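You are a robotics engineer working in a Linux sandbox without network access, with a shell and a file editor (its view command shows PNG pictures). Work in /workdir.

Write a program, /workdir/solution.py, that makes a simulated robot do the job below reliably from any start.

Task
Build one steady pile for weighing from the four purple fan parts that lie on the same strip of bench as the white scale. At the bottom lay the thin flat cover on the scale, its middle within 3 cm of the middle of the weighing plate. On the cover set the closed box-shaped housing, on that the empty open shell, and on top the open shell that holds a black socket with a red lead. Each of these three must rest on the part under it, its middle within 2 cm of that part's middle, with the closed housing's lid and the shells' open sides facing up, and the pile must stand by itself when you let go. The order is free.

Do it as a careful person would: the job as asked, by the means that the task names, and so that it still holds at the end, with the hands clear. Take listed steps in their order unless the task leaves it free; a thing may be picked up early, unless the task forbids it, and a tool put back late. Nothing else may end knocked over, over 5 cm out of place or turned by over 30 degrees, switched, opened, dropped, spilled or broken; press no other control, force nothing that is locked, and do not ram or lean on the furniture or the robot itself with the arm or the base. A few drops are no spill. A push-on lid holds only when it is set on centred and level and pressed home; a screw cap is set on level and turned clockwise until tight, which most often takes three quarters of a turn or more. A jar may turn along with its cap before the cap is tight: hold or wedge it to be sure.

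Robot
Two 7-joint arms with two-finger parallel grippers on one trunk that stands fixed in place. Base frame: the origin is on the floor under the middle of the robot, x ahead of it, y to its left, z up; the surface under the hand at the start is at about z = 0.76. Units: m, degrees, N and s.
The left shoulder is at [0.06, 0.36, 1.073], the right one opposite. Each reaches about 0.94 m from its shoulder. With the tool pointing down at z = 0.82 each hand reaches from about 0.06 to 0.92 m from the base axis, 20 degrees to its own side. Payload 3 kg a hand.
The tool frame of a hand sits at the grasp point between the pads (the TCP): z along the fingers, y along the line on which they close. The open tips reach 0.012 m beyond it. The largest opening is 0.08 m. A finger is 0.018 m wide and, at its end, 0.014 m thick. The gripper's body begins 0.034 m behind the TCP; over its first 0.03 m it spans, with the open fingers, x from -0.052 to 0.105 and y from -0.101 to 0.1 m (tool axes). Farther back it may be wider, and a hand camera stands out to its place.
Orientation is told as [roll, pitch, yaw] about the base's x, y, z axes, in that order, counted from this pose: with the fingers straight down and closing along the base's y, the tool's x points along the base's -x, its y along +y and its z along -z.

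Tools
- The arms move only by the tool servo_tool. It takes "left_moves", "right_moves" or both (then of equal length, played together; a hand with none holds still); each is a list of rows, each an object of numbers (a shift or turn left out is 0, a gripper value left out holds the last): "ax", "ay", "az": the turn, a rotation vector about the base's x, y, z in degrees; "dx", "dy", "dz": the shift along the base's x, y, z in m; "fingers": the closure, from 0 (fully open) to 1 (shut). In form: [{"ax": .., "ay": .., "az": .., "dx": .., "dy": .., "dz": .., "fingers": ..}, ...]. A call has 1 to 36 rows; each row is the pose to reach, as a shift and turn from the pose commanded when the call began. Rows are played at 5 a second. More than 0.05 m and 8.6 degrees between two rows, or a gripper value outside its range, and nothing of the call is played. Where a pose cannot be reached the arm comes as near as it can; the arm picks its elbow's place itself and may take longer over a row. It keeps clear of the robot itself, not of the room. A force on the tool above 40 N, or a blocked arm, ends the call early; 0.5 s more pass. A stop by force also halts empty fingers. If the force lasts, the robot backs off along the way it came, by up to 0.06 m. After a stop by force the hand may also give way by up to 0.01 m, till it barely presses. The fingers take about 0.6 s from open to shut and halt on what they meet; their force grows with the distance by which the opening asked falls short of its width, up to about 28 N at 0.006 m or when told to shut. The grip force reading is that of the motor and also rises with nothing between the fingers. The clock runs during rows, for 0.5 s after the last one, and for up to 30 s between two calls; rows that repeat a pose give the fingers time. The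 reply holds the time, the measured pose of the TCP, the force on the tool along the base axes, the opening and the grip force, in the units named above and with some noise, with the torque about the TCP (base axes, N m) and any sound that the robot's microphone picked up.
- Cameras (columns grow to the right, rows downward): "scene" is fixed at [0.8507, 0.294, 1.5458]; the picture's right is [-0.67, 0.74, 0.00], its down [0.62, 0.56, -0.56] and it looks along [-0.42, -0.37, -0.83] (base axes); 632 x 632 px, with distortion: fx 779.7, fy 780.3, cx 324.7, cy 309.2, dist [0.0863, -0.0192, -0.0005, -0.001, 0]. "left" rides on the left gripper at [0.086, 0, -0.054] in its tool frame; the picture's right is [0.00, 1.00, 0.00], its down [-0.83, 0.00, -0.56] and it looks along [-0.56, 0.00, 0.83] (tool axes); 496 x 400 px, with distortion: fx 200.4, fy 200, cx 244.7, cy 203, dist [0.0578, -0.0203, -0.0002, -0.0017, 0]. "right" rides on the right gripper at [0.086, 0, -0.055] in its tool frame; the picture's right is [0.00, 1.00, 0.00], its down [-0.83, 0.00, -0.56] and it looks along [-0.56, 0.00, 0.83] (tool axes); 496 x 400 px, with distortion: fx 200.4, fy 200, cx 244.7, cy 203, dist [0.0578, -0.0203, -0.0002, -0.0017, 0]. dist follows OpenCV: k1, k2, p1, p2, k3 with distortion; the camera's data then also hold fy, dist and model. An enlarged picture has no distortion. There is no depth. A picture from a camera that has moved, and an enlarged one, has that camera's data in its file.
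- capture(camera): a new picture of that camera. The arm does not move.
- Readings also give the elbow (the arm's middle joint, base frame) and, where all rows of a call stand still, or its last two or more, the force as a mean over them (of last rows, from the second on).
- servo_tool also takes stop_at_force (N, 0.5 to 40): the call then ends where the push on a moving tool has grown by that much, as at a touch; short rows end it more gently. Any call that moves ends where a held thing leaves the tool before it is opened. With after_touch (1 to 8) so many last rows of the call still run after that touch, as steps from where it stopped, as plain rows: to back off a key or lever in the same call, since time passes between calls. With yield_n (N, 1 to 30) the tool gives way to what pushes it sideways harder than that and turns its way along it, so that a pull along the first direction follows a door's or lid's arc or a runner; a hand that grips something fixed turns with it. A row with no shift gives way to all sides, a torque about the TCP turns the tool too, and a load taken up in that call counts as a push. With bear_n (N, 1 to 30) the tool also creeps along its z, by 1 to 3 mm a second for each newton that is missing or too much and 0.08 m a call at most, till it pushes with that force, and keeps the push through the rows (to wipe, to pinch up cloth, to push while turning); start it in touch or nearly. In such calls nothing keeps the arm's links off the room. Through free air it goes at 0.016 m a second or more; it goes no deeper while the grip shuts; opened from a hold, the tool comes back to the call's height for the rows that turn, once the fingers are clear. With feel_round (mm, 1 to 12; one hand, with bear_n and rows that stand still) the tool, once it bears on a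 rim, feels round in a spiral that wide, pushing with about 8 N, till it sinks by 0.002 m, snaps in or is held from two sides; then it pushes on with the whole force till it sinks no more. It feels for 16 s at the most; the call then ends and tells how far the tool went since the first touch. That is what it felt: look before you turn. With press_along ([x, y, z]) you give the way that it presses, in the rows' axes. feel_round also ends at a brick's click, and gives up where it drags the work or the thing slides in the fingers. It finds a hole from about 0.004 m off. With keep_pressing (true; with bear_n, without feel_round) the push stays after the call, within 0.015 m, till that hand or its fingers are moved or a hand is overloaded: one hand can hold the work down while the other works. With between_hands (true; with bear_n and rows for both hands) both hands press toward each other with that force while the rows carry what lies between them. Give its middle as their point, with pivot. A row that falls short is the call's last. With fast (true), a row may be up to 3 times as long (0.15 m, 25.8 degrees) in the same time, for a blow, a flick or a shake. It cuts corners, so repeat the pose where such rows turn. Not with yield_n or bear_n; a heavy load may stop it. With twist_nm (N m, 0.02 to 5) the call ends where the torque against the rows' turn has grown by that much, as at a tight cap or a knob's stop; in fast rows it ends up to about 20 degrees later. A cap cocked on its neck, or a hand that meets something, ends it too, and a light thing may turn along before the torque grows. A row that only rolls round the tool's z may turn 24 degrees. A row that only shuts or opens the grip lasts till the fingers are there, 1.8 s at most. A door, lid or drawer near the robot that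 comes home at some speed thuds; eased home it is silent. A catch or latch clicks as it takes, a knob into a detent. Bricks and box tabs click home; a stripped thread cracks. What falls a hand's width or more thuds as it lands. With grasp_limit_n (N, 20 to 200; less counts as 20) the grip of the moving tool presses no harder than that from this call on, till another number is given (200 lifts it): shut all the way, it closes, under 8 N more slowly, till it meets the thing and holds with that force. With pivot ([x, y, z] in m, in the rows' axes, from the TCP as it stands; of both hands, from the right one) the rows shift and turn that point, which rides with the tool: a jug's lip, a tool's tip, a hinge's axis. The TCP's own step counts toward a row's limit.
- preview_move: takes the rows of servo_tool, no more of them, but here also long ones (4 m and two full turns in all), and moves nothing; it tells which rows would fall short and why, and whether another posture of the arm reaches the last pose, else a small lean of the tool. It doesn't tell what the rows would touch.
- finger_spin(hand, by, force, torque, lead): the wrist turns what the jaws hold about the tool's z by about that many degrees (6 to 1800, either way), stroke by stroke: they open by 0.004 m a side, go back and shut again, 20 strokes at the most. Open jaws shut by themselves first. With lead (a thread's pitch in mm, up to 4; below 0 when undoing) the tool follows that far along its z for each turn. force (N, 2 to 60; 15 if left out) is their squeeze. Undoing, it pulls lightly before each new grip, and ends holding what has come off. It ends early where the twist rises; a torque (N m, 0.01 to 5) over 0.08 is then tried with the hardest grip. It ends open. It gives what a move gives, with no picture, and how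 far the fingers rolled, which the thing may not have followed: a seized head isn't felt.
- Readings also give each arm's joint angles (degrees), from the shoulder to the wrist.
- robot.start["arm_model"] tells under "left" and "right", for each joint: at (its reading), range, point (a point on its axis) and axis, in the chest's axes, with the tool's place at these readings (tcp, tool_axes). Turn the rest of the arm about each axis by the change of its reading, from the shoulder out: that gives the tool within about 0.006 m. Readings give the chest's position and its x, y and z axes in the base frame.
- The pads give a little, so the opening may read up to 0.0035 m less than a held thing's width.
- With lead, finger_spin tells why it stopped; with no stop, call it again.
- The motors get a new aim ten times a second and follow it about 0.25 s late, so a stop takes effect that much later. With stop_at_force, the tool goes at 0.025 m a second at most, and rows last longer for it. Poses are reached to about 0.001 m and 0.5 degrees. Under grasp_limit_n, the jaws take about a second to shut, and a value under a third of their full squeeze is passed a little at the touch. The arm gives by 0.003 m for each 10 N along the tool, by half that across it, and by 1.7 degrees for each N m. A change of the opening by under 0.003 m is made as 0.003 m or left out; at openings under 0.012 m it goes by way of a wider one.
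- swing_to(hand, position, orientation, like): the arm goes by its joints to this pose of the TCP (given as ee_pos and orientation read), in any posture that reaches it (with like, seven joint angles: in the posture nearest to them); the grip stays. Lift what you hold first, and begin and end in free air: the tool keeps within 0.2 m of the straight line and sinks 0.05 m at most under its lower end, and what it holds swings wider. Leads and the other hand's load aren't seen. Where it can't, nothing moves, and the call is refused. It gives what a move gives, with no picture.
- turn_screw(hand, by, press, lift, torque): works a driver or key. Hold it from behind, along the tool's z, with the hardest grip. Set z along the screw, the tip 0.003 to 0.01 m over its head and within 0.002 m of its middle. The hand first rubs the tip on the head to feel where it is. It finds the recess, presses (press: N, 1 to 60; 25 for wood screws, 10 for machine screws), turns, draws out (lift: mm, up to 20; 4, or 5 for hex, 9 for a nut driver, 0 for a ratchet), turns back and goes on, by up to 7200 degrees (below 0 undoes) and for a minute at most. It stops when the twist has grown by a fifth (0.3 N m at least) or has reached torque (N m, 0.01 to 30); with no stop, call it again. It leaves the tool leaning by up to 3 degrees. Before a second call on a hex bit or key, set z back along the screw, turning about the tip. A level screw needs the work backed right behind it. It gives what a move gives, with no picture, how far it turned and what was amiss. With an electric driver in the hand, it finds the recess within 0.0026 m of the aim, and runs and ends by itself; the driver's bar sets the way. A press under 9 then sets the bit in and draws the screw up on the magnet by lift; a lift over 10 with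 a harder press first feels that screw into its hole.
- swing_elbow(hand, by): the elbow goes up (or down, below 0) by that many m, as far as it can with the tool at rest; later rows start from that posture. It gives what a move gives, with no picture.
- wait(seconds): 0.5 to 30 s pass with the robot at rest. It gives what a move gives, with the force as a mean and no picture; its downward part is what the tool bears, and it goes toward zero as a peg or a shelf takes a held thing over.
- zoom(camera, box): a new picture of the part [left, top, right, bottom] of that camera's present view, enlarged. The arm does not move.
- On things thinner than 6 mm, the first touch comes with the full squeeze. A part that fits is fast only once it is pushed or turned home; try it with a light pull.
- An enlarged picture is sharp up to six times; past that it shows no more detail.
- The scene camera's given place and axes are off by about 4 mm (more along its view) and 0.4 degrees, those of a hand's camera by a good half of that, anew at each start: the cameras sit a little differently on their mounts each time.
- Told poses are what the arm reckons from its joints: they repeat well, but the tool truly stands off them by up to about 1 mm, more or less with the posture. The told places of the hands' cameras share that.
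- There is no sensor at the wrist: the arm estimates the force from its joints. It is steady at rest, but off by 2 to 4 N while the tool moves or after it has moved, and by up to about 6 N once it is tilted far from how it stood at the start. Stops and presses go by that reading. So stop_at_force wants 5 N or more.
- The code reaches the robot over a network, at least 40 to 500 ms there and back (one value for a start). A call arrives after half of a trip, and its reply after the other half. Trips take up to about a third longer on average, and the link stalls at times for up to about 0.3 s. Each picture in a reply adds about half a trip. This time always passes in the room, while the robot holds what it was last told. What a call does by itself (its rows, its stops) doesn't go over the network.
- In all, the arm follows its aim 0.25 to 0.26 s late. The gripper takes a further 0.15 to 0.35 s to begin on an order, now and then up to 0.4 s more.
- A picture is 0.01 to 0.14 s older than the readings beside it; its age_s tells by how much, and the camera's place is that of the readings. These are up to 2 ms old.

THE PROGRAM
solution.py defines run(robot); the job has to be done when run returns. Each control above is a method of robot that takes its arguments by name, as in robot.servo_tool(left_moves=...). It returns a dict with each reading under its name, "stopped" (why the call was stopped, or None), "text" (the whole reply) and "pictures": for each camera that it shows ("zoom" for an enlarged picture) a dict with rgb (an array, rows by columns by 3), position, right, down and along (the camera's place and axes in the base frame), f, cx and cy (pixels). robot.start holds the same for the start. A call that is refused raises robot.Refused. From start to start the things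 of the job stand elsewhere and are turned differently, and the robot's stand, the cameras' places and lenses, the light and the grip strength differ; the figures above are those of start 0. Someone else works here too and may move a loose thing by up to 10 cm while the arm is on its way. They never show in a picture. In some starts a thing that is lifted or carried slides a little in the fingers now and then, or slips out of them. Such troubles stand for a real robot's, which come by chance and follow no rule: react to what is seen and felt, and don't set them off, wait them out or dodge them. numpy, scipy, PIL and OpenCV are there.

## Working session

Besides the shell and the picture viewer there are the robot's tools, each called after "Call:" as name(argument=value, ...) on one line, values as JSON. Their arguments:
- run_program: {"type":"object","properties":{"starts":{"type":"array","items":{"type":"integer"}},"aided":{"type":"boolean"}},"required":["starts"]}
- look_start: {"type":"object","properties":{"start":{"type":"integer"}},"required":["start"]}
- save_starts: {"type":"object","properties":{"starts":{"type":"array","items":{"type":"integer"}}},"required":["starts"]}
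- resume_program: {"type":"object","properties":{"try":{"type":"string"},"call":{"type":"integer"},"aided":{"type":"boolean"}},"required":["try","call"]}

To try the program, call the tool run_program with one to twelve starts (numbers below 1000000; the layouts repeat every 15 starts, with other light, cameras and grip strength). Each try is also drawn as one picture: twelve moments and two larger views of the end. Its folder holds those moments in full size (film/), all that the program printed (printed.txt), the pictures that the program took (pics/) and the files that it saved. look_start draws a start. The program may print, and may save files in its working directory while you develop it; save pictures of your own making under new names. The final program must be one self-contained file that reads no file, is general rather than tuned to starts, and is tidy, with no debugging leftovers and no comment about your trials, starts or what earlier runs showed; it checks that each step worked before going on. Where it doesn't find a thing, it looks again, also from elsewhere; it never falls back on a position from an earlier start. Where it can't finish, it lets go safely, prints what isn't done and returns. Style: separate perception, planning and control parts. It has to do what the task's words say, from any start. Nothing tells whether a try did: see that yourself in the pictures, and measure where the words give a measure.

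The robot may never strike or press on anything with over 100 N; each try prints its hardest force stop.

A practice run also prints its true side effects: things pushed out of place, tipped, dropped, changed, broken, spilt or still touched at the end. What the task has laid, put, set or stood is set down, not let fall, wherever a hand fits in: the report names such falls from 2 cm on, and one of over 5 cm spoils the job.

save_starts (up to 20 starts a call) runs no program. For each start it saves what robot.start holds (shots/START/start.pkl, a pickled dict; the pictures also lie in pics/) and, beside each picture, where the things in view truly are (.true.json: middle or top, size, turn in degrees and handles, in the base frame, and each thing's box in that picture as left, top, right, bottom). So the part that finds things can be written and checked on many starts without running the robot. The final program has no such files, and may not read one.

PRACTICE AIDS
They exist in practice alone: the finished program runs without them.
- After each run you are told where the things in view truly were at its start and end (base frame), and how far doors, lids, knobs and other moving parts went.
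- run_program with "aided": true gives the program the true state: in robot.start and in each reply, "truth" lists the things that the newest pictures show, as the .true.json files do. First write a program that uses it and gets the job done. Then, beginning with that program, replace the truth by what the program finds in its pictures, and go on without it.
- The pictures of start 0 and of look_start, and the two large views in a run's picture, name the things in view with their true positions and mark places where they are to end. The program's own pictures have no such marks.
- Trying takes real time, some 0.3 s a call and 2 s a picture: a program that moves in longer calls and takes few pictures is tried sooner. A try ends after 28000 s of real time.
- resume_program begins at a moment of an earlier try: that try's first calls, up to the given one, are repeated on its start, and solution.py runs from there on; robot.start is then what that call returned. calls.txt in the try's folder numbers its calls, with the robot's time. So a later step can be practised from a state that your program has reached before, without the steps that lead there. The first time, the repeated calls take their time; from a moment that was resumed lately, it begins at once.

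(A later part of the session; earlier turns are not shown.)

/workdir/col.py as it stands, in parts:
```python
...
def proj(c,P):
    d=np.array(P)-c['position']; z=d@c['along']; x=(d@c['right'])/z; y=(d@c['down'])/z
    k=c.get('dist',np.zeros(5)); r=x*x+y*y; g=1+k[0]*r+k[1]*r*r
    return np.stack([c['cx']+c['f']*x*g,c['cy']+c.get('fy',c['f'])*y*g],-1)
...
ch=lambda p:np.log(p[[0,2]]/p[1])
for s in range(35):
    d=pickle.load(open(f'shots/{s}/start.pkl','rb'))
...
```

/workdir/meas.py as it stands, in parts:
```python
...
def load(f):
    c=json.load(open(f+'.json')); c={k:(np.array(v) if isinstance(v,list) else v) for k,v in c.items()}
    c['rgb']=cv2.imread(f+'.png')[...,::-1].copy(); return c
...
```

Call:
run_program(starts=[3,4,9,13,21,26], aided=true)

```text
start 3: the program ran to its end; ended at 128 s after 84 calls; force stops 0; side effects: none; picture: runs/007_start3/film.png
truly, at the start (base frame, m): fan cover middle [0.663, 0.136, 0.763], turned 90.0 degrees; kitchen scale pan top [0.662, -0.1, 0.778], turned 90.0 degrees; closed fan shell middle [0.735, -0.27, 0.774], turned 90.0 degrees; fan shell middle [0.735, 0.07, 0.774], turned 90.0 degrees; fan cover middle [0.735, -0.272, 0.79], turned 90.0 degrees; wired fan shell middle [0.635, -0.36, 0.774], turned 90.0 degrees; socket lead middle [0.636, -0.362, 0.779], turned to -80.0 degrees (shut 0.0, open 105.0); charging socket middle [0.635, -0.337, 0.766], turned 90.0 degrees; small button middle [0.649, -0.341, 0.764], turned 90.0 degrees; belt speed dial middle [0.664, 0.365, 0.827], turned to 0.0 degrees (shut -60.0, open 60.0); kitchen scale middle [0.68, -0.1, 0.769], turned 90.0 degrees; belt direction switch middle [0.734, 0.362, 0.827], turned to 0.0 degrees (shut 0.0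, open 60.0); belt stop button middle [0.668, 0.475, 0.825], slid to -0.0 (shut 0.0, open 0.004); marker pen middle [0.715, -0.52, 0.769], turned 90.0 degrees; belt mains switch middle [0.734, 0.428, 0.827], turned to 60.0 degrees (shut 0.0, open 60.0); kitchen scale tare button middle [0.766, -0.045, 0.779], slid to -0.0 (shut 0.0, open 0.002)
truly, at the end (base frame, m): fan cover middle [0.668, -0.099, 0.781], turned 0.0 degrees; kitchen scale pan top [0.662, -0.1, 0.778], turned 90.0 degrees; closed fan shell middle [0.668, -0.099, 0.798], turned 0.0 degrees; fan shell middle [0.658, -0.099, 0.831], turned -180.0 degrees; fan cover middle [0.667, -0.099, 0.814], turned 0.0 degrees; wired fan shell middle [0.663, -0.096, 0.858], turned 90.0 degrees; charging socket middle [0.663, -0.072, 0.85], turned 90.0 degrees; small button middle [0.676, -0.076, 0.848], turned 90.0 degrees; socket lead middle [0.663, -0.098, 0.863], turned to -80.1 degrees (shut 0.0, open 105.0); kitchen scale tare button middle [0.766, -0.045, 0.779], slid to -0.0 (shut 0.0, open 0.002); kitchen scale middle [0.68, -0.1, 0.769], turned 90.0 degrees; belt speed dial middle [0.664, 0.365, 0.827], turned to 0.0 degrees (shut -60.0, open 60.0); marker pen middle [0.715, -0.52, 0.769], turned 90.0 degrees; belt direction switch middle [0.734, 0.362, 0.827], turned to 0.0 degrees (shut 0.0, open 60.0); belt mains switch middle [0.734, 0.428, 0.827], turned to 60.0 degrees (shut 0.0, open 60.0)
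truly, parts that move: socket lead turns from 0 (shut) to 105 (open) degrees: -80 at the start, -80.1 to -80 on the way, -80.1 at the end; belt speed dial turns from -60 (shut) to 60 (open) degrees: 0 at the start, 0 to 0 on the way, 0 at the end; belt direction switch turns from 0 (shut) to 60 (open) degrees: 0 at the start, 0 to 0 on the way, 0 at the end; belt stop button slides from 0 (shut) to 4 (open) mm: -0 at the start, -0 to -0 on the way, -0 at the end; belt mains switch turns from 0 (shut) to 60 (open) degrees: 60 at the start, 60 to 60 on the way, 60 at the end; kitchen scale tare button slides from 0 (shut) to 2 (open) mm: -0 at the start, -0 to -0 on the way, -0 at the end; pliers handle turns from 0 (shut) to 30 (open) degrees: 30 at the start, 30 to 30 on the way, 30 at the end
fan cover 0 [0.663, 0.136, 0.763] 90.0 0
    lift 16.4 [0.663 0.131 0.821] rel [ -0.   6. -10.] 91.0 0 0.0422
    over 19.9 [ 0.662 -0.1    0.821] rel [  5.   1. -10.] 1.0 0 0.0422
    touch 22.9 [ 0.662 -0.1    0.791] rel [  5.   1. -10.] 0.0 0 0.0422
closed fan shell 0 [0.735, -0.27, 0.774] 90.0 0
    lift 43.5 [ 0.735 -0.276  0.83 ] rel [-0.  5. -2.] 90.0 0 0.0432
    over 47.0 [ 0.662 -0.1    0.829] rel [ 5.  0. -2.] 1.0 0 0.0432
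    touch 49.8 [ 0.662 -0.099  0.8  ] rel [ 5.  0. -2.] 0.0 0 0.0432
fan shell 0 [0.735, 0.07, 0.774] 90.0 0
  MOVED [0.794, 0.082, 0.774] 86.0 0
fan shell 1 [0.794, 0.082, 0.774] 86.0 0
    lift 85.7 [0.794 0.077 0.87 ] rel [ 1.  4. -9.] 86.0 0 0.0429
    over 89.1 [ 0.662 -0.1    0.87 ] rel [ -4.   1. -10.] 180.0 0 0.0429
    touch 92.1 [ 0.662 -0.1    0.84 ] rel [-4.  1. -9.] -180.0 0 0.0429
wired fan shell 0 [0.635, -0.36, 0.774] 90.0 0
    lift 113.0 [ 0.635 -0.365  0.888] rel [ 0.  4. -1.] 90.0 0 0.0432
    over 116.8 [ 0.662 -0.1    0.889] rel [ 0.  4. -1.] 90.0 1 0.0432
    touch 119.8 [ 0.662 -0.1    0.859] rel [ 1.  5. -1.] 90.0 1 0.0432
END fan cover [0.668, -0.099, 0.781] 0.0 0
END closed fan shell [0.668, -0.099, 0.798] 0.0 0
END fan shell [0.658, -0.099, 0.831] -180.0 0
END wired fan shell [0.663, -0.096, 0.858] 90.0 0

start 4: the program ran to its end; ended at 31 s after 18 calls; force stops 0; side effects: none; picture: runs/007_start4/film.png
truly, at the start (base frame, m): fan cover middle [0.597, 0.131, 0.763], turned 90.0 degrees; kitchen scale pan top [0.612, -0.05, 0.778], turned 90.0 degrees; closed fan shell middle [0.685, -0.22, 0.774], turned 90.0 degrees; fan shell middle [0.685, 0.12, 0.774], turned 90.0 degrees; fan cover middle [0.685, -0.221, 0.79], turned 90.0 degrees; wired fan shell middle [0.585, -0.31, 0.774], turned 90.0 degrees; socket lead middle [0.586, -0.312, 0.779], turned to -80.0 degrees (shut 0.0, open 105.0); charging socket middle [0.585, -0.286, 0.766], turned 90.0 degrees; small button middle [0.599, -0.29, 0.764], turned 90.0 degrees; belt speed dial middle [0.614, 0.415, 0.827], turned to 0.0 degrees (shut -60.0, open 60.0); belt direction switch middle [0.684, 0.412, 0.827], turned to 0.0 degrees (shut 0.0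, open 60.0); marker pen middle [0.665, -0.47, 0.769], turned 90.0 degrees; belt mains switch middle [0.684, 0.478, 0.827], turned to 60.0 degrees (shut 0.0, open 60.0); kitchen scale tare button middle [0.716, 0.005, 0.779], slid to -0.0 (shut 0.0, open 0.002); kitchen scale middle [0.63, -0.05, 0.769], turned 90.0 degrees; belt stop button middle [0.618, 0.525, 0.825], slid to -0.0 (shut 0.0, open 0.004)
truly, at the end (base frame, m): fan cover middle [0.6, 0.067, 0.772], turned 27.0 degrees; kitchen scale pan top [0.612, -0.05, 0.778], turned 90.0 degrees; closed fan shell middle [0.685, -0.22, 0.774], turned 90.0 degrees; fan shell middle [0.685, 0.12, 0.774], turned 90.0 degrees; fan cover middle [0.685, -0.221, 0.79], turned 90.0 degrees; wired fan shell middle [0.585, -0.31, 0.774], turned 90.0 degrees; socket lead middle [0.586, -0.312, 0.779], turned to -80.0 degrees (shut 0.0, open 105.0); charging socket middle [0.585, -0.286, 0.766], turned 90.0 degrees; small button middle [0.599, -0.29, 0.764], turned 90.0 degrees; kitchen scale tare button middle [0.716, 0.005, 0.779], slid to -0.0 (shut 0.0, open 0.002); kitchen scale middle [0.63, -0.05, 0.769], turned 90.0 degrees; belt speed dial middle [0.614, 0.415, 0.827], turned to 0.0 degrees (shut -60.0, open 60.0); marker pen middle [0.665, -0.47, 0.769], turned 90.0 degrees; belt direction switch middle [0.684, 0.412, 0.827], turned to 0.0 degrees (shut 0.0, open 60.0); belt mains switch middle [0.684, 0.478, 0.827], turned to 60.0 degrees (shut 0.0, open 60.0); belt stop button middle [0.618, 0.525, 0.825], slid to -0.0 (shut 0.0, open 0.004)
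truly, parts that move: socket lead turns from 0 (shut) to 105 (open) degrees: -80 at the start, -80 to -80 on the way, -80 at the end; belt speed dial turns from -60 (shut) to 60 (open) degrees: 0 at the start, 0 to 0 on the way, 0 at the end; belt direction switch turns from 0 (shut) to 60 (open) degrees: 0 at the start, 0 to 0 on the way, 0 at the end; belt mains switch turns from 0 (shut) to 60 (open) degrees: 60 at the start, 60 to 60 on the way, 60 at the end; kitchen scale tare button slides from 0 (shut) to 2 (open) mm: -0 at the start, -0 to -0 on the way, -0 at the end; belt stop button slides from 0 (shut) to 4 (open) mm: -0 at the start, -0 to -0 on the way, -0 at the end
fan cover 0 [0.597, 0.131, 0.763] 90.0 0
    lift 18.5 [0.596 0.126 0.821] rel [ -0.   5. -10.] 90.0 0 0.0423
STOP 21.3 [0.6066, 0.0164, 0.8209] 0.0 stopped in row 8 (left hand): the held thing left the tool; the commanded pose is now the 
    over 21.3 [0.607 0.016 0.821] rel [ -1.  40. -46.] 37.0 17 0.0
fan cover 1 [0.6, 0.067, 0.772] 27.0 25

start 9: the program ran to its end; ended at 130 s after 74 calls; force stops 0; side effects: none; picture: runs/007_start9/film.png
truly, at the start (base frame, m): fan cover middle [0.584, 0.304, 0.763], turned 90.0 degrees; kitchen scale pan top [0.612, 0.0, 0.778], turned 90.0 degrees; closed fan shell middle [0.685, -0.17, 0.774], turned 90.0 degrees; fan shell middle [0.685, 0.17, 0.774], turned 90.0 degrees; fan cover middle [0.685, -0.171, 0.79], turned 90.0 degrees; wired fan shell middle [0.585, -0.26, 0.774], turned 90.0 degrees; socket lead middle [0.586, -0.262, 0.779], turned to -80.0 degrees (shut 0.0, open 105.0); charging socket middle [0.585, -0.236, 0.766], turned 90.0 degrees; small button middle [0.599, -0.24, 0.764], turned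 90.0 degrees; belt speed dial middle [0.614, 0.465, 0.827], turned to 0.0 degrees (shut -60.0, open 60.0); kitchen scale middle [0.63, 0.0, 0.769], turned 90.0 degrees; belt direction switch middle [0.684, 0.462, 0.827], turned to 0.0 degrees (shut 0.0, open 60.0); marker pen middle [0.665, -0.42, 0.769], turned 90.0 degrees; belt mains switch middle [0.684, 0.528, 0.827], turned to 60.0 degrees (shut 0.0, open 60.0); belt stop button middle [0.618, 0.575, 0.825], slid to -0.0 (shut 0.0, open 0.004); kitchen scale tare button middle [0.716, 0.055, 0.779], slid to -0.0 (shut 0.0, open 0.002)
truly, at the end (base frame, m): fan cover middle [0.618, 0.0, 0.781], turned 0.0 degrees; kitchen scale pan top [0.612, 0.0, 0.778], turned 90.0 degrees; closed fan shell middle [0.618, 0.001, 0.798], turned 0.0 degrees; fan shell middle [0.607, 0.0, 0.831], turned -180.0 degrees; fan cover middle [0.616, 0.001, 0.814], turned 0.0 degrees; wired fan shell middle [0.611, 0.005, 0.858], turned 90.0 degrees; charging socket middle [0.611, 0.028, 0.85], turned 90.0 degrees; small button middle [0.625, 0.024, 0.848], turned 90.0 degrees; socket lead middle [0.612, 0.003, 0.863], turned to -80.1 degrees (shut 0.0, open 105.0); kitchen scale tare button middle [0.716, 0.055, 0.779], slid to -0.0 (shut 0.0, open 0.002); kitchen scale middle [0.63, 0.0, 0.769], turned 90.0 degrees; belt speed dial middle [0.614, 0.465, 0.827], turned to 0.0 degrees (shut -60.0, open 60.0); marker pen middle [0.665, -0.42, 0.769], turned 90.0 degrees; belt direction switch middle [0.684, 0.462, 0.827], turned to 0.0 degrees (shut 0.0, open 60.0); belt mains switch middle [0.684, 0.528, 0.827], turned to 60.0 degrees (shut 0.0, open 60.0)
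truly, parts that move: socket lead turns from 0 (shut) to 105 (open) degrees: -80 at the start, -80.1 to -80 on the way, -80.1 at the end; belt speed dial turns from -60 (shut) to 60 (open) degrees: 0 at the start, 0 to 0 on the way, 0 at the end; belt direction switch turns from 0 (shut) to 60 (open) degrees: 0 at the start, 0 to 0 on the way, 0 at the end; belt mains switch turns from 0 (shut) to 60 (open) degrees: 60 at the start, 60 to 60 on the way, 60 at the end; belt stop button slides from 0 (shut) to 4 (open) mm: -0 at the start, -0 to -0 on the way, -0 at the end; kitchen scale tare button slides from 0 (shut) to 2 (open) mm: -0 at the start, -0 to -0 on the way, -0 at the end
fan cover 0 [0.584, 0.304, 0.763] 90.0 0
    lift 18.1 [0.584 0.299 0.82 ] rel [ 0.  4. -9.] 90.0 0 0.042
    over 22.8 [ 0.612 -0.     0.821] rel [ 5. -1. -9.] -1.0 0 0.042
    touch 26.7 [ 0.613 -0.     0.791] rel [  4.  -0. -10.] 0.0 0 0.042
closed fan shell 0 [0.685, -0.17, 0.774] 90.0 0
    lift 49.6 [ 0.684 -0.175  0.828] rel [-0.  5. -2.] 90.0 1 0.0429
    over 53.5 [ 0.612 -0.     0.829] rel [ 4.  0. -2.] 1.0 1 0.0429
    touch 57.2 [0.612 0.001 0.8  ] rel [ 4.  0. -2.] 0.0 0 0.0429
fan shell 0 [0.685, 0.17, 0.774] 90.0 0
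    lift 80.9 [0.685 0.164 0.862] rel [ 0.  6. -2.] 90.0 0 0.0429
    over 84.8 [0.612 0.    0.862] rel [-6. -0. -1.] -180.0 0 0.0429
    touch 88.5 [0.612 0.    0.832] rel [-5. -0. -1.] -179.0 0 0.0429
wired fan shell 0 [0.585, -0.26, 0.774] 90.0 0
    lift 112.1 [ 0.585 -0.266  0.889] rel [ 0.  6. -2.] 90.0 1 0.0429
    over 116.3 [0.613 0.    0.889] rel [-1.  5. -2.] 90.0 0 0.0429
    touch 119.9 [0.612 0.    0.86 ] rel [-0.  6. -2.] 90.0 0 0.0429
END fan cover [0.618, 0.0, 0.781] 0.0 0
END closed fan shell [0.618, 0.001, 0.798] 0.0 0
END fan shell [0.607, 0.0, 0.831] -180.0 0
END wired fan shell [0.611, 0.005, 0.858] 90.0 0

start 13: the program ran to its end; ended at 116 s after 74 calls; force stops 0; side effects: none; picture: runs/007_start13/film.png
truly, at the start (base frame, m): fan cover middle [0.523, 0.113, 0.763], turned 90.0 degrees; kitchen scale pan top [0.612, -0.05, 0.778], turned 90.0 degrees; closed fan shell middle [0.685, -0.22, 0.774], turned 90.0 degrees; fan shell middle [0.685, 0.12, 0.774], turned 90.0 degrees; fan cover middle [0.685, -0.221, 0.79], turned 90.0 degrees; wired fan shell middle [0.585, -0.31, 0.774], turned 90.0 degrees; socket lead middle [0.586, -0.312, 0.779], turned to -80.0 degrees (shut 0.0, open 105.0); charging socket middle [0.585, -0.286, 0.766], turned 90.0 degrees; small button middle [0.599, -0.29, 0.764], turned 90.0 degrees; belt speed dial middle [0.614, 0.415, 0.827], turned to 0.0 degrees (shut -60.0, open 60.0); belt direction switch middle [0.684, 0.412, 0.827], turned to 0.0 degrees (shut 0.0, open 60.0); kitchen scale tare button middle [0.716, 0.005, 0.779], slid to -0.0 (shut 0.0, open 0.002); kitchen scale middle [0.63, -0.05, 0.769], turned 90.0 degrees; belt mains switch middle [0.684, 0.478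, 0.827], turned to 60.0 degrees (shut 0.0, open 60.0); marker pen middle [0.665, -0.47, 0.769], turned 90.0 degrees; belt stop button middle [0.618, 0.525, 0.825], slid to -0.0 (shut 0.0, open 0.004)
truly, at the end (base frame, m): fan cover middle [0.616, -0.05, 0.781], turned 0.0 degrees; kitchen scale pan top [0.612, -0.05, 0.778], turned 90.0 degrees; closed fan shell middle [0.618, -0.05, 0.798], turned 0.0 degrees; fan shell middle [0.607, -0.05, 0.831], turned 180.0 degrees; fan cover middle [0.616, -0.05, 0.814], turned 0.0 degrees; wired fan shell middle [0.612, -0.045, 0.858], turned 90.0 degrees; charging socket middle [0.612, -0.021, 0.85], turned 90.0 degrees; small button middle [0.626, -0.025, 0.848], turned 90.0 degrees; socket lead middle [0.613, -0.047, 0.863], turned to -80.2 degrees (shut 0.0, open 105.0); kitchen scale tare button middle [0.716, 0.005, 0.779], slid to -0.0 (shut 0.0, open 0.002); kitchen scale middle [0.63, -0.05, 0.769], turned 90.0 degrees; belt speed dial middle [0.614, 0.415, 0.827], turned to 0.0 degrees (shut -60.0, open 60.0); marker pen middle [0.665, -0.47, 0.769], turned 90.0 degrees; belt direction switch middle [0.684, 0.412, 0.827], turned to 0.0 degrees (shut 0.0, open 60.0); belt mains switch middle [0.684, 0.478, 0.827], turned to 60.0 degrees (shut 0.0, open 60.0); belt stop button middle [0.618, 0.525, 0.825], slid to -0.0 (shut 0.0, open 0.004)
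truly, parts that move: socket lead turns from 0 (shut) to 105 (open) degrees: -80 at the start, -80.2 to -80 on the way, -80.2 at the end; belt speed dial turns from -60 (shut) to 60 (open) degrees: 0 at the start, 0 to 0 on the way, 0 at the end; belt direction switch turns from 0 (shut) to 60 (open) degrees: 0 at the start, 0 to 0 on the way, 0 at the end; kitchen scale tare button slides from 0 (shut) to 2 (open) mm: -0 at the start, -0 to -0 on the way, -0 at the end; belt mains switch turns from 0 (shut) to 60 (open) degrees: 60 at the start, 60 to 60 on the way, 60 at the end; belt stop button slides from 0 (shut) to 4 (open) mm: -0 at the start, -0 to -0 on the way, -0 at the end
fan cover 0 [0.523, 0.113, 0.763] 90.0 0
    lift 16.3 [0.523 0.108 0.82 ] rel [ 0.  4. -9.] 90.0 0 0.0425
    over 19.8 [ 0.612 -0.051  0.821] rel [ 4. -0. -9.] 0.0 1 0.0425
    touch 23.0 [ 0.612 -0.05   0.791] rel [  4.   0. -10.] 0.0 0 0.0425
closed fan shell 0 [0.685, -0.22, 0.774] 90.0 0
    lift 43.7 [ 0.685 -0.224  0.829] rel [-0.  5. -2.] 90.0 0 0.0432
    over 47.2 [ 0.612 -0.05   0.828] rel [ 5.  0. -2.] 0.0 0 0.0432
    touch 50.2 [ 0.612 -0.05   0.799] rel [ 6.  0. -1.] 0.0 0 0.0432
fan shell 0 [0.685, 0.12, 0.774] 90.0 0
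    lift 71.9 [0.685 0.115 0.862] rel [ 0.  6. -2.] 90.0 0 0.0432
    over 75.6 [ 0.612 -0.05   0.862] rel [-6.  0. -2.] 180.0 0 0.0432
    touch 78.8 [ 0.612 -0.05   0.833] rel [-5.  0. -2.] 180.0 0 0.0432
wired fan shell 0 [0.585, -0.31, 0.774] 90.0 0
    lift 100.1 [ 0.585 -0.315  0.888] rel [ 0.  5. -1.] 90.0 0 0.0432
    over 104.0 [ 0.612 -0.05   0.889] rel [-0.  5. -1.] 90.0 1 0.0432
    touch 107.1 [ 0.612 -0.05   0.861] rel [-1.  6. -2.] 90.0 1 0.0432
END fan cover [0.616, -0.05, 0.781] 0.0 0
END closed fan shell [0.618, -0.05, 0.798] 0.0 0
END fan shell [0.607, -0.05, 0.831] 180.0 0
END wired fan shell [0.612, -0.045, 0.858] 90.0 0

start 21: the program ran to its end; ended at 133 s after 74 calls; force stops 0; side effects: none; picture: runs/007_start21/film.png
truly, at the start (base frame, m): fan cover middle [0.496, 0.149, 0.763], turned 90.0 degrees; kitchen scale pan top [0.562, 0.0, 0.778], turned 90.0 degrees; closed fan shell middle [0.635, -0.17, 0.774], turned 90.0 degrees; fan shell middle [0.635, 0.17, 0.774], turned 90.0 degrees; fan cover middle [0.635, -0.172, 0.79], turned 90.0 degrees; wired fan shell middle [0.535, -0.26, 0.774], turned 90.0 degrees; socket lead middle [0.536, -0.262, 0.779], turned to -80.0 degrees (shut 0.0, open 105.0); small button middle [0.549, -0.241, 0.764], turned 90.0 degrees; charging socket middle [0.535, -0.237, 0.766], turned 90.0 degrees; belt speed dial middle [0.564, 0.465, 0.827], turned to 0.0 degrees (shut -60.0, open 60.0); belt direction switch middle [0.634, 0.462, 0.827], turned to 0.0 degrees (shut 0.0, open 60.0); kitchen scale middle [0.58, 0.0, 0.769], turned 90.0 degrees; marker pen middle [0.615, -0.42, 0.769], turned 90.0 degrees; kitchen scale tare button middle [0.666, 0.055, 0.779],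 slid to -0.0 (shut 0.0, open 0.002); belt mains switch middle [0.634, 0.528, 0.827], turned to 60.0 degrees (shut 0.0, open 60.0); belt stop button middle [0.568, 0.575, 0.825], slid to -0.0 (shut 0.0, open 0.004)
truly, at the end (base frame, m): fan cover middle [0.568, 0.0, 0.781], turned 0.0 degrees; kitchen scale pan top [0.562, 0.0, 0.778], turned 90.0 degrees; closed fan shell middle [0.567, 0.001, 0.798], turned 0.0 degrees; fan shell middle [0.557, 0.0, 0.831], turned -180.0 degrees; fan cover middle [0.565, 0.001, 0.814], turned 0.0 degrees; wired fan shell middle [0.562, 0.005, 0.858], turned 90.0 degrees; charging socket middle [0.562, 0.028, 0.85], turned 90.0 degrees; small button middle [0.576, 0.024, 0.848], turned 90.0 degrees; socket lead middle [0.563, 0.002, 0.863], turned to -80.1 degrees (shut 0.0, open 105.0); kitchen scale tare button middle [0.666, 0.055, 0.779], slid to -0.0 (shut 0.0, open 0.002); kitchen scale middle [0.58, 0.0, 0.769], turned 90.0 degrees; belt speed dial middle [0.564, 0.465, 0.827], turned to 0.0 degrees (shut -60.0, open 60.0); marker pen middle [0.615, -0.42, 0.769], turned 90.0 degrees; belt direction switch middle [0.634, 0.462, 0.827], turned to 0.0 degrees (shut 0.0, open 60.0); belt mains switch middle [0.634, 0.528, 0.827], turned to 60.0 degrees (shut 0.0, open 60.0)
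truly, parts that move: socket lead turns from 0 (shut) to 105 (open) degrees: -80 at the start, -80.1 to -80 on the way, -80.1 at the end; belt speed dial turns from -60 (shut) to 60 (open) degrees: 0 at the start, 0 to 0 on the way, 0 at the end; belt direction switch turns from 0 (shut) to 60 (open) degrees: 0 at the start, 0 to 0 on the way, 0 at the end; kitchen scale tare button slides from 0 (shut) to 2 (open) mm: -0 at the start, -0 to -0 on the way, -0 at the end; belt mains switch turns from 0 (shut) to 60 (open) degrees: 60 at the start, 60 to 60 on the way, 60 at the end; belt stop button slides from 0 (shut) to 4 (open) mm: -0 at the start, -0 to -0 on the way, -0 at the end
fan cover 0 [0.496, 0.149, 0.763] 90.0 0
    lift 18.5 [0.496 0.144 0.82 ] rel [ -1.   6. -10.] 89.0 0 0.0423
    over 22.6 [ 0.562 -0.     0.822] rel [  5.   0. -11.] 0.0 0 0.0423
    touch 26.5 [0.562 0.    0.791] rel [  5.  -0. -10.] 0.0 0 0.0423
closed fan shell 0 [0.635, -0.17, 0.774] 90.0 0
    lift 50.7 [ 0.635 -0.175  0.829] rel [-0.  4. -2.] 90.0 0 0.043
    over 54.5 [0.562 0.    0.829] rel [ 4.  1. -1.] 0.0 0 0.043
    touch 58.4 [0.562 0.    0.8  ] rel [ 4.  1. -1.] 0.0 0 0.043
fan shell 0 [0.635, 0.17, 0.774] 90.0 0
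    lift 83.3 [0.634 0.165 0.862] rel [-0.  4. -2.] 90.0 0 0.043
    over 87.3 [0.562 0.    0.863] rel [-5. -0. -2.] 180.0 0 0.043
    touch 91.2 [ 0.563 -0.     0.833] rel [-5.  0. -2.] -180.0 0 0.043
wired fan shell 0 [0.535, -0.26, 0.774] 90.0 0
    lift 115.3 [ 0.535 -0.265  0.889] rel [ 0.  5. -2.] 90.0 0 0.043
    over 119.7 [0.562 0.    0.889] rel [-0.  4. -2.] 90.0 0 0.043
    touch 123.4 [0.563 0.    0.859] rel [-1.  5. -1.] 90.0 0 0.043
END fan cover [0.568, 0.0, 0.781] 0.0 0
END closed fan shell [0.567, 0.001, 0.798] 0.0 0
END fan shell [0.557, 0.0, 0.831] -180.0 0
END wired fan shell [0.562, 0.005, 0.858] 90.0 0

start 26: the program ran to its end; ended at 124 s after 84 calls; force stops 0; side effects: none; picture: runs/007_start26/film.png
truly, at the start (base frame, m): fan cover middle [0.524, 0.1, 0.763], turned 90.0 degrees; kitchen scale pan top [0.562, -0.05, 0.778], turned 90.0 degrees; closed fan shell middle [0.635, -0.22, 0.774], turned 90.0 degrees; fan shell middle [0.635, 0.12, 0.774], turned 90.0 degrees; fan cover middle [0.635, -0.222, 0.79], turned 90.0 degrees; wired fan shell middle [0.535, -0.31, 0.774], turned 90.0 degrees; kitchen scale tare button middle [0.666, 0.005, 0.779], slid to -0.0 (shut 0.0, open 0.002); socket lead middle [0.536, -0.312, 0.779], turned to -80.0 degrees (shut 0.0, open 105.0); charging socket middle [0.535, -0.287, 0.766], turned 90.0 degrees; small button middle [0.549, -0.291, 0.764], turned 90.0 degrees; kitchen scale middle [0.58, -0.05, 0.769], turned 90.0 degrees; belt direction switch middle [0.634, 0.412, 0.827], turned to 0.0 degrees (shut 0.0, open 60.0); belt speed dial middle [0.564, 0.415, 0.827], turned to 0.0 degrees (shut -60.0, open 60.0); marker pen middle [0.615, -0.47, 0.769],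 turned 90.0 degrees; belt mains switch middle [0.634, 0.478, 0.827], turned to 60.0 degrees (shut 0.0, open 60.0); belt stop button middle [0.568, 0.525, 0.825], slid to -0.0 (shut 0.0, open 0.004)
truly, at the end (base frame, m): fan cover middle [0.57, -0.05, 0.781], turned 0.0 degrees; kitchen scale pan top [0.562, -0.05, 0.778], turned 90.0 degrees; closed fan shell middle [0.568, -0.05, 0.798], turned 0.0 degrees; fan shell middle [0.558, -0.05, 0.831], turned -180.0 degrees; fan cover middle [0.567, -0.05, 0.814], turned 0.0 degrees; wired fan shell middle [0.562, -0.045, 0.858], turned 90.0 degrees; charging socket middle [0.562, -0.021, 0.85], turned 90.0 degrees; small button middle [0.576, -0.025, 0.848], turned 90.0 degrees; socket lead middle [0.563, -0.047, 0.863], turned to -80.1 degrees (shut 0.0, open 105.0); kitchen scale tare button middle [0.666, 0.005, 0.779], slid to -0.0 (shut 0.0, open 0.002); kitchen scale middle [0.58, -0.05, 0.769], turned 90.0 degrees; belt speed dial middle [0.564, 0.415, 0.827], turned to 0.0 degrees (shut -60.0, open 60.0); marker pen middle [0.615, -0.47, 0.769], turned 90.0 degrees; belt direction switch middle [0.634, 0.412, 0.827], turned to 0.0 degrees (shut 0.0, open 60.0); belt mains switch middle [0.634, 0.478, 0.827], turned to 60.0 degrees (shut 0.0, open 60.0); belt stop button middle [0.568, 0.525, 0.825], slid to -0.0 (shut 0.0, open 0.004)
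truly, parts that move: kitchen scale tare button slides from 0 (shut) to 2 (open) mm: -0 at the start, -0 to -0 on the way, -0 at the end; socket lead turns from 0 (shut) to 105 (open) degrees: -80 at the start, -80.1 to -80 on the way, -80.1 at the end; belt direction switch turns from 0 (shut) to 60 (open) degrees: 0 at the start, 0 to 0 on the way, 0 at the end; belt speed dial turns from -60 (shut) to 60 (open) degrees: 0 at the start, 0 to 0 on the way, 0 at the end; belt mains switch turns from 0 (shut) to 60 (open) degrees: 60 at the start, 60 to 60 on the way, 60 at the end; belt stop button slides from 0 (shut) to 4 (open) mm: -0 at the start, -0 to -0 on the way, -0 at the end
fan cover 0 [0.524, 0.1, 0.763] 90.0 0
    lift 15.7 [0.524 0.095 0.821] rel [  0.   5. -10.] 89.0 0 0.0422
    over 19.0 [ 0.562 -0.05   0.821] rel [ 5. -0. -9.] 0.0 1 0.0422
    touch 22.0 [ 0.563 -0.05   0.791] rel [  5.   0. -10.] 0.0 0 0.0422
closed fan shell 0 [0.635, -0.22, 0.774] 90.0 0
    lift 41.3 [ 0.634 -0.225  0.829] rel [ 1.  5. -2.] 90.0 0 0.0429
    over 44.7 [ 0.562 -0.05   0.828] rel [ 5.  0. -1.] 0.0 0 0.0429
    touch 47.5 [ 0.563 -0.05   0.799] rel [ 4.  1. -1.] 0.0 0 0.0429
fan shell 0 [0.635, 0.12, 0.774] 90.0 0
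  MOVED [0.574, 0.147, 0.774] 85.0 0
fan shell 1 [0.574, 0.147, 0.774] 85.0 0
    lift 82.6 [0.574 0.142 0.862] rel [ 0.  4. -2.] 85.0 0 0.0429
    over 86.0 [ 0.562 -0.05   0.862] rel [-4.  0. -2.] 180.0 0 0.0429
    touch 89.0 [ 0.562 -0.05   0.832] rel [-4. -1. -1.] -180.0 0 0.0429
wired fan shell 0 [0.535, -0.31, 0.774] 90.0 0
    lift 109.5 [ 0.535 -0.314  0.889] rel [ 0.  5. -2.] 90.0 0 0.0429
    over 113.2 [ 0.562 -0.05   0.89 ] rel [-1.  5. -2.] 90.0 1 0.0429
    touch 116.2 [ 0.563 -0.05   0.86 ] rel [-1.  5. -2.] 90.0 0 0.0429
END fan cover [0.57, -0.05, 0.781] 0.0 0
END closed fan shell [0.568, -0.05, 0.798] 0.0 0
END fan shell [0.558, -0.05, 0.831] -180.0 0
END wired fan shell [0.562, -0.045, 0.858] 90.0 0
```

```bash
cd /workdir; cat > sheet.py <<'EOF'
import pickle,sys,numpy as np,cv2
def sheet(ims,path,cols=5,size=(372,300)):
    ims=[cv2.resize(i,size,interpolation=cv2.INTER_AREA) for i in ims]
    while len(ims)%cols: ims.append(np.zeros_like(ims[0]))
    cv2.imwrite(path,np.vstack([np.hstack(ims[i:i+cols]) for i in range(0,len(ims),cols)])[...,::-1])
def label(im,t):
    im=np.ascontiguousarray(im); cv2.putText(im,t,(4,392),0,0.6,(255,255,0),2); return im
if __name__=='__main__':
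    L=pickle.load(open(sys.argv[1]+'/log.pkl','rb'))
    idx=eval(sys.argv[2])
    sheet([label(L[i]['pic']['rgb'].copy(),f"{i} {L[i]['tag']}") for i in idx],'v/a.png')
EOF
python3 sheet.py runs/007_start9 "[0,1,2,3,4,5,6,9,10,12,17,21,22,23,24,26,28,29,30,32]"
```

```text
Traceback (most recent call last):
  File "/workdir/sheet.py", line 11, in <module>
    sheet([label(L[i]['pic']['rgb'].copy(),f"{i} {L[i]['tag']}") for i in idx],'v/a.png')
                 ~^^^
IndexError: list index out of range
```

View /workdir/v/a.png

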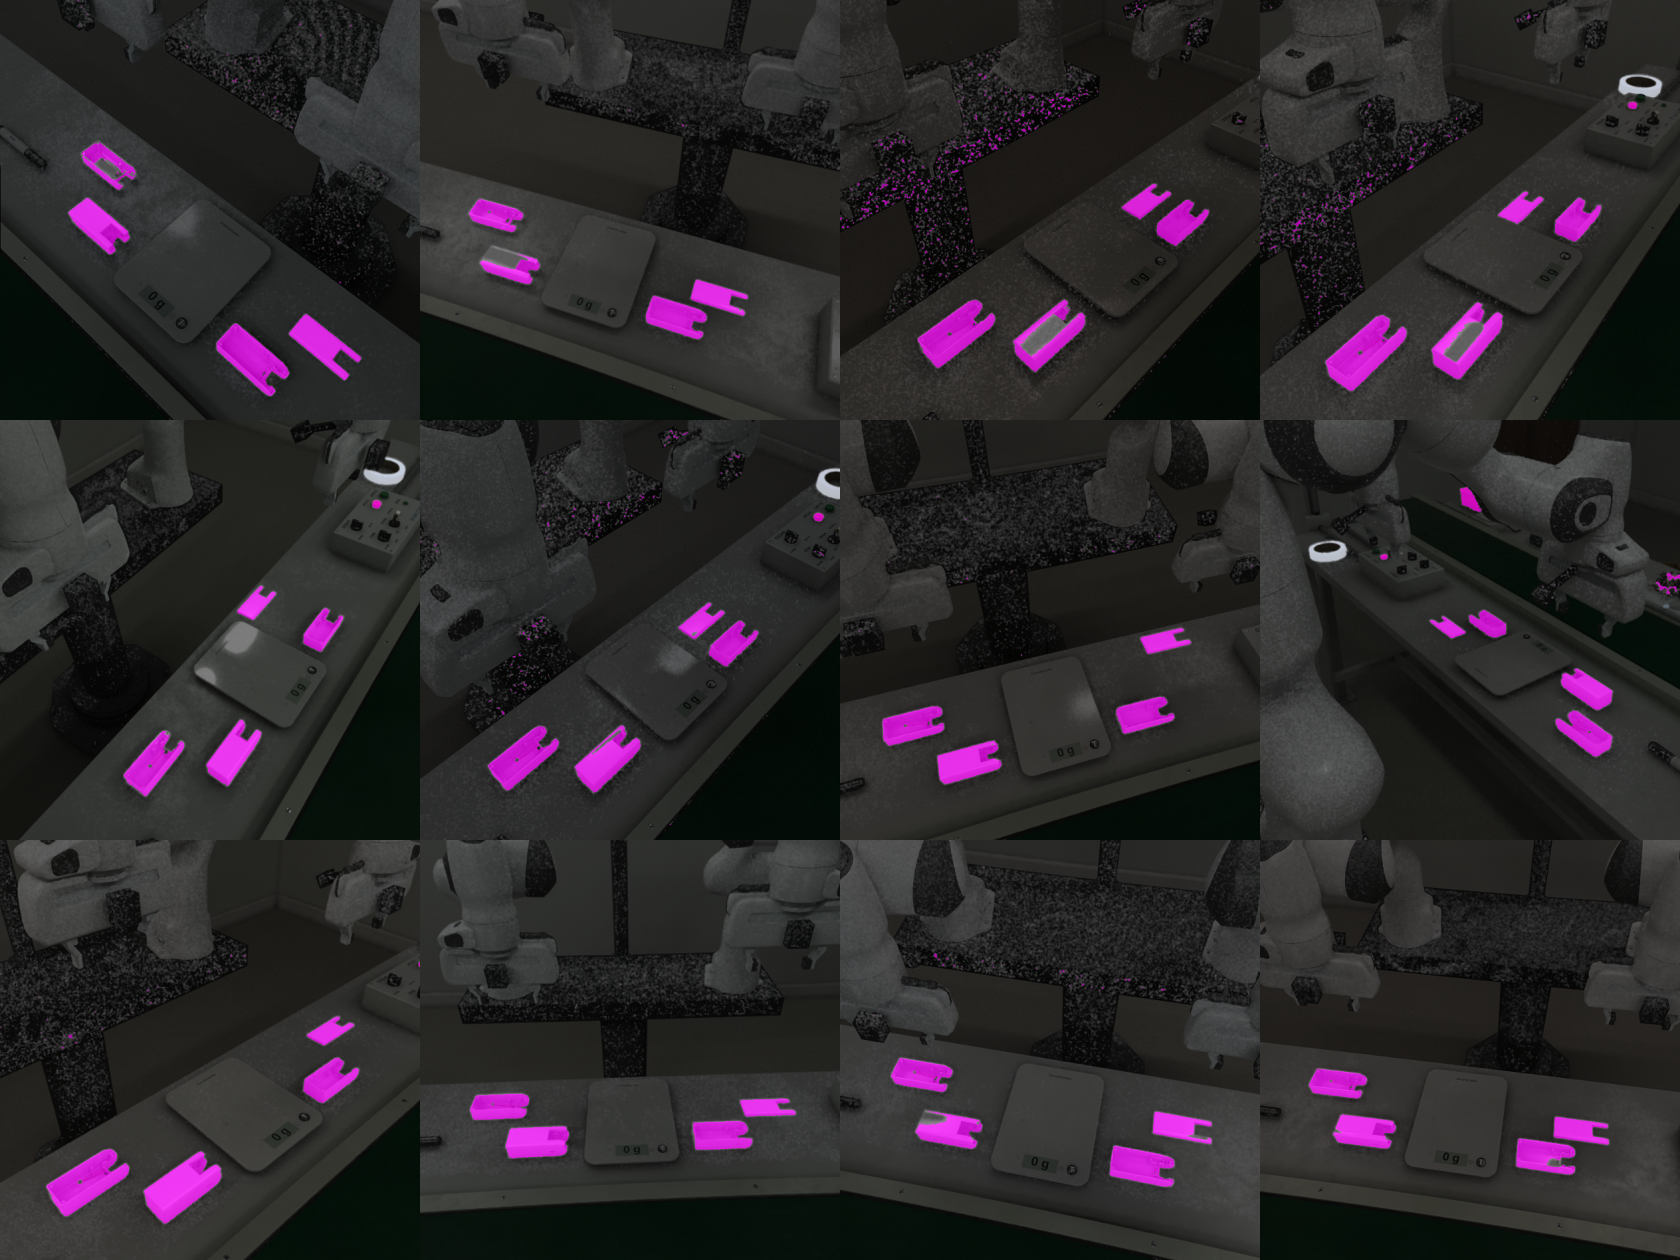

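```bash
cd /workdir; python3 sheet.py runs/007_start9 "[0,1,2,3,4,5,6,9,10,12,17,19,20,21,22,23,25,28,29,31]" && echo ok
```

```text
ok
```

View /workdir/v/a.png

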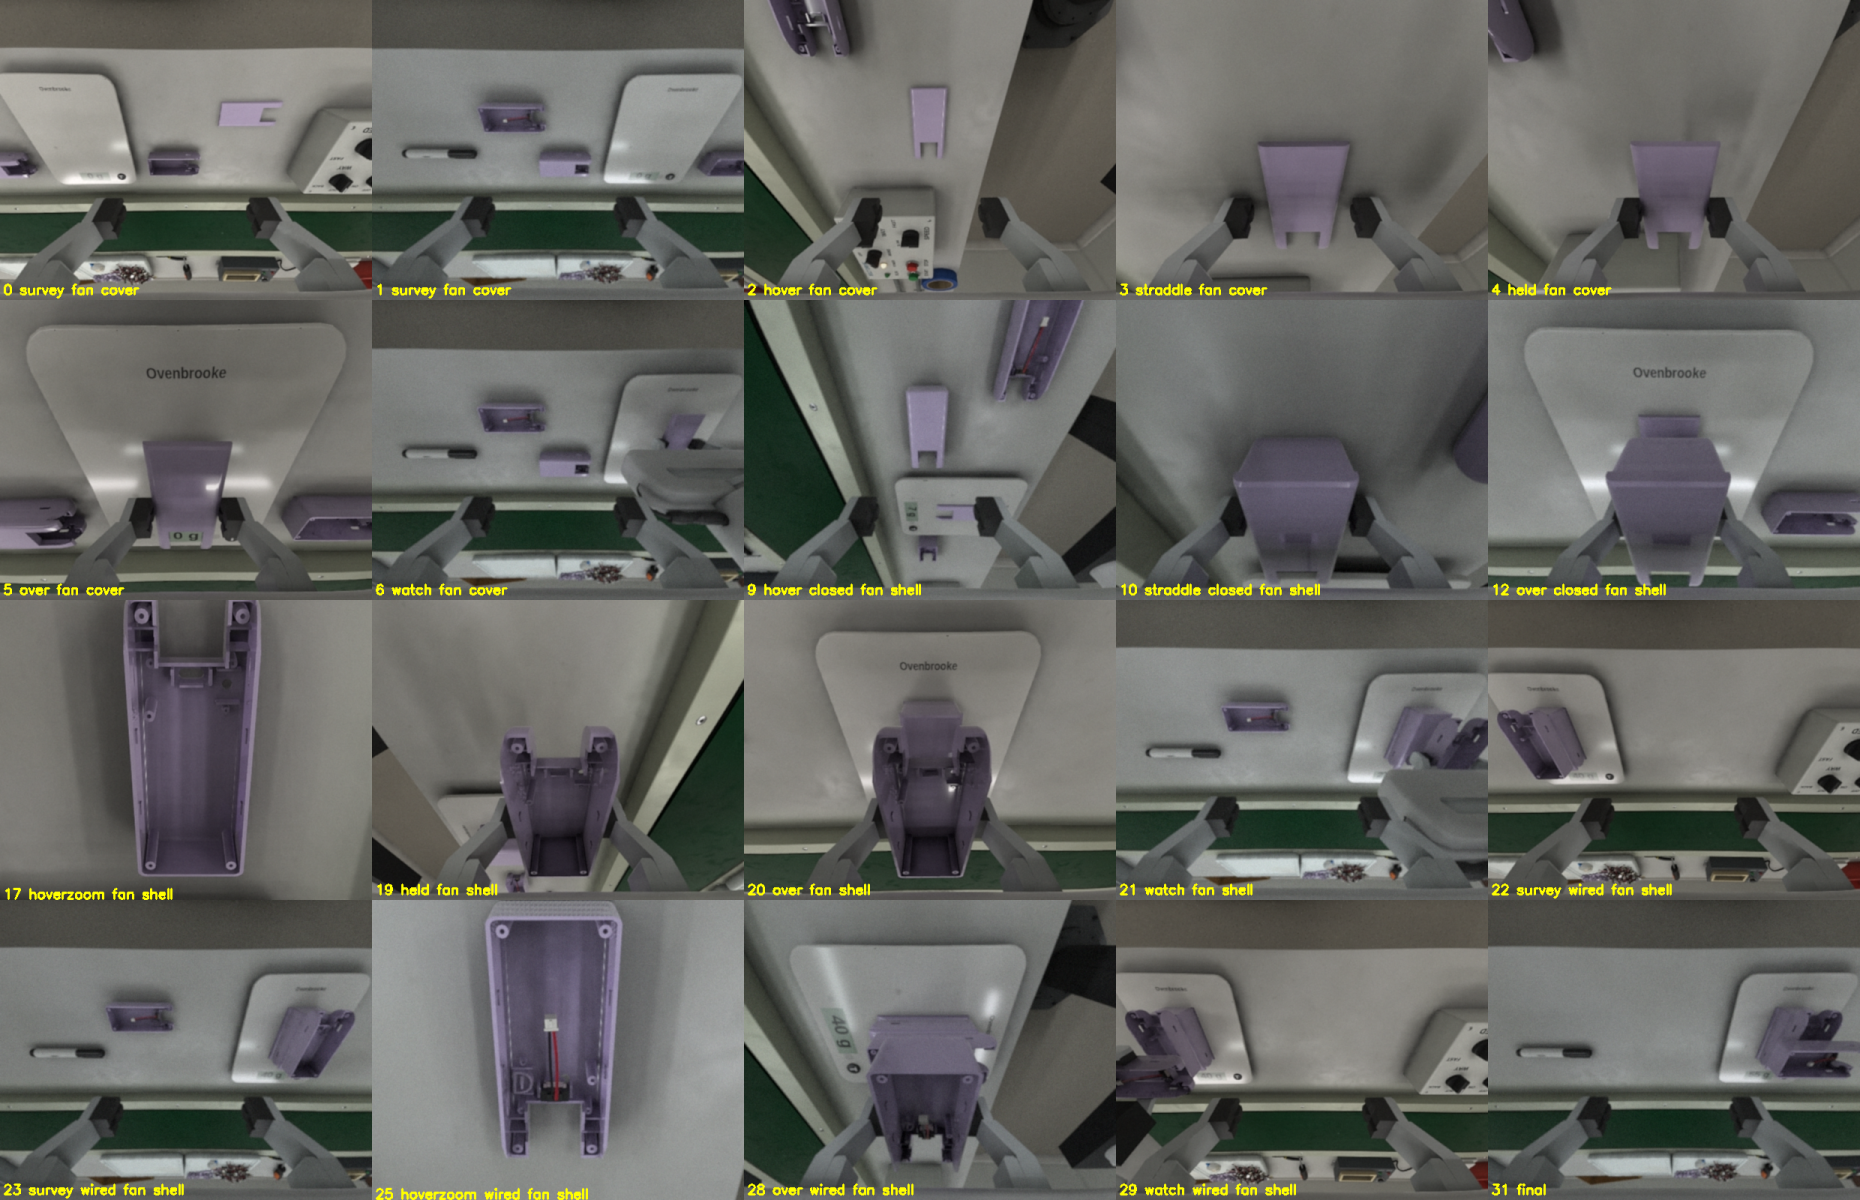

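```bash
cd /workdir; cat > meas2.py <<'EOF'
import pickle,numpy as np,cv2
from col import proj
EOF
sed -i 's/^for s in range(35):/for s in (range(35) if __name__=="__main__" else []):/' col.py
cat >> meas2.py <<'EOF'
def rect(c,O,xr,yr,s):
    Y,X=np.meshgrid(np.arange(yr[0]*s,yr[1]*s)/s,np.arange(xr[0]*s,xr[1]*s)/s)
    P=np.array(O)+np.stack([X,Y,0*X],-1)/1000; uv=proj(c,P).astype('f4')
    im=cv2.remap(c['rgb'],uv[...,0],uv[...,1],cv2.INTER_CUBIC); im=np.clip(im*1.2,0,255).astype('u1')
    for a in range(xr[0],xr[1],20):
        y=int((a-xr[0])*s); im[y,::8]=(255,255,0); cv2.putText(im,str(a),(2,y-2),0,0.4,(255,0,0))
    for b in range(yr[0],yr[1],20):
        x=int((b-yr[0])*s); im[::8,x]=(255,255,0); cv2.putText(im,str(b),(x+2,10),0,0.3,(255,0,0))
    return im
L=pickle.load(open('runs/007_start9/log.pkl','rb'))
a=rect(L[0]['pic'],[0.63,0,0.778],(-200,240),(-100,500),1.6)
b=rect(L[9]['pic'],[0.63,0,0.778],(-200,240),(-300,300),1.6)
cv2.imwrite('v/a.png',np.hstack([a,b])[...,::-1])
# rail profile: rays of brightness edges in the x-z plane from several cameras
for i,y in [(0,0.26),(9,-0.2),(19,0.17),(20,0.11),(5,0.11)]:
    c=L[i]['pic']; xs=np.arange(0.72,0.90,0.0005)
    uv=proj(c,np.stack([xs,0*xs+y,0*xs+0.76],-1)).astype('f4')
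    p=cv2.remap(c['rgb'],uv[None,:,0],uv[None,:,1],cv2.INTER_LINEAR)[0].astype(float)
    g=np.convolve(np.log(p.mean(1)+3),[1,1,1,0,-1,-1,-1],'same'); g[:4]=g[-4:]=0
    pk=[(round(xs[k],4),round(g[k],1)) for k in range(3,len(g)-3) if abs(g[k])>0.3 and abs(g[k])==abs(g[k-3:k+4]).max()]
    print(i,c['position'],[(float(a),float(b)) for a,b in pk])
EOF
python3 meas2.py
```

```text
0 [0.4865 0.1898 1.0238] [(0.83, 0.6), (0.8675, -1.8)]
9 [ 0.686  -0.2603  0.9549] [(0.7775, -0.4), (0.7815, -0.3), (0.785, -0.3), (0.79, -0.3), (0.814, 1.2), (0.8295, 0.5), (0.833, -0.6), (0.8355, 0.5), (0.85, -4.8), (0.855, 3.2), (0.8735, -0.3), (0.8755, 0.3), (0.883, 0.3), (0.897, -0.3)]
19 [0.6853 0.2499 0.9158] [(0.725, 0.5), (0.752, 0.4), (0.7825, -0.6), (0.793, -0.4), (0.796, 0.3), (0.82, 1.2), (0.8575, -5.9), (0.8625, 4.1), (0.893, -7.3)]
20 [5.262e-01 2.000e-04 9.155e-01] [(0.7465, -0.6), (0.779, -0.7), (0.7835, 0.7), (0.853, 0.5), (0.8955, -2.0)]
5 [0.5266 0.     0.8755] [(0.732, -0.5), (0.8855, 0.4)]
```

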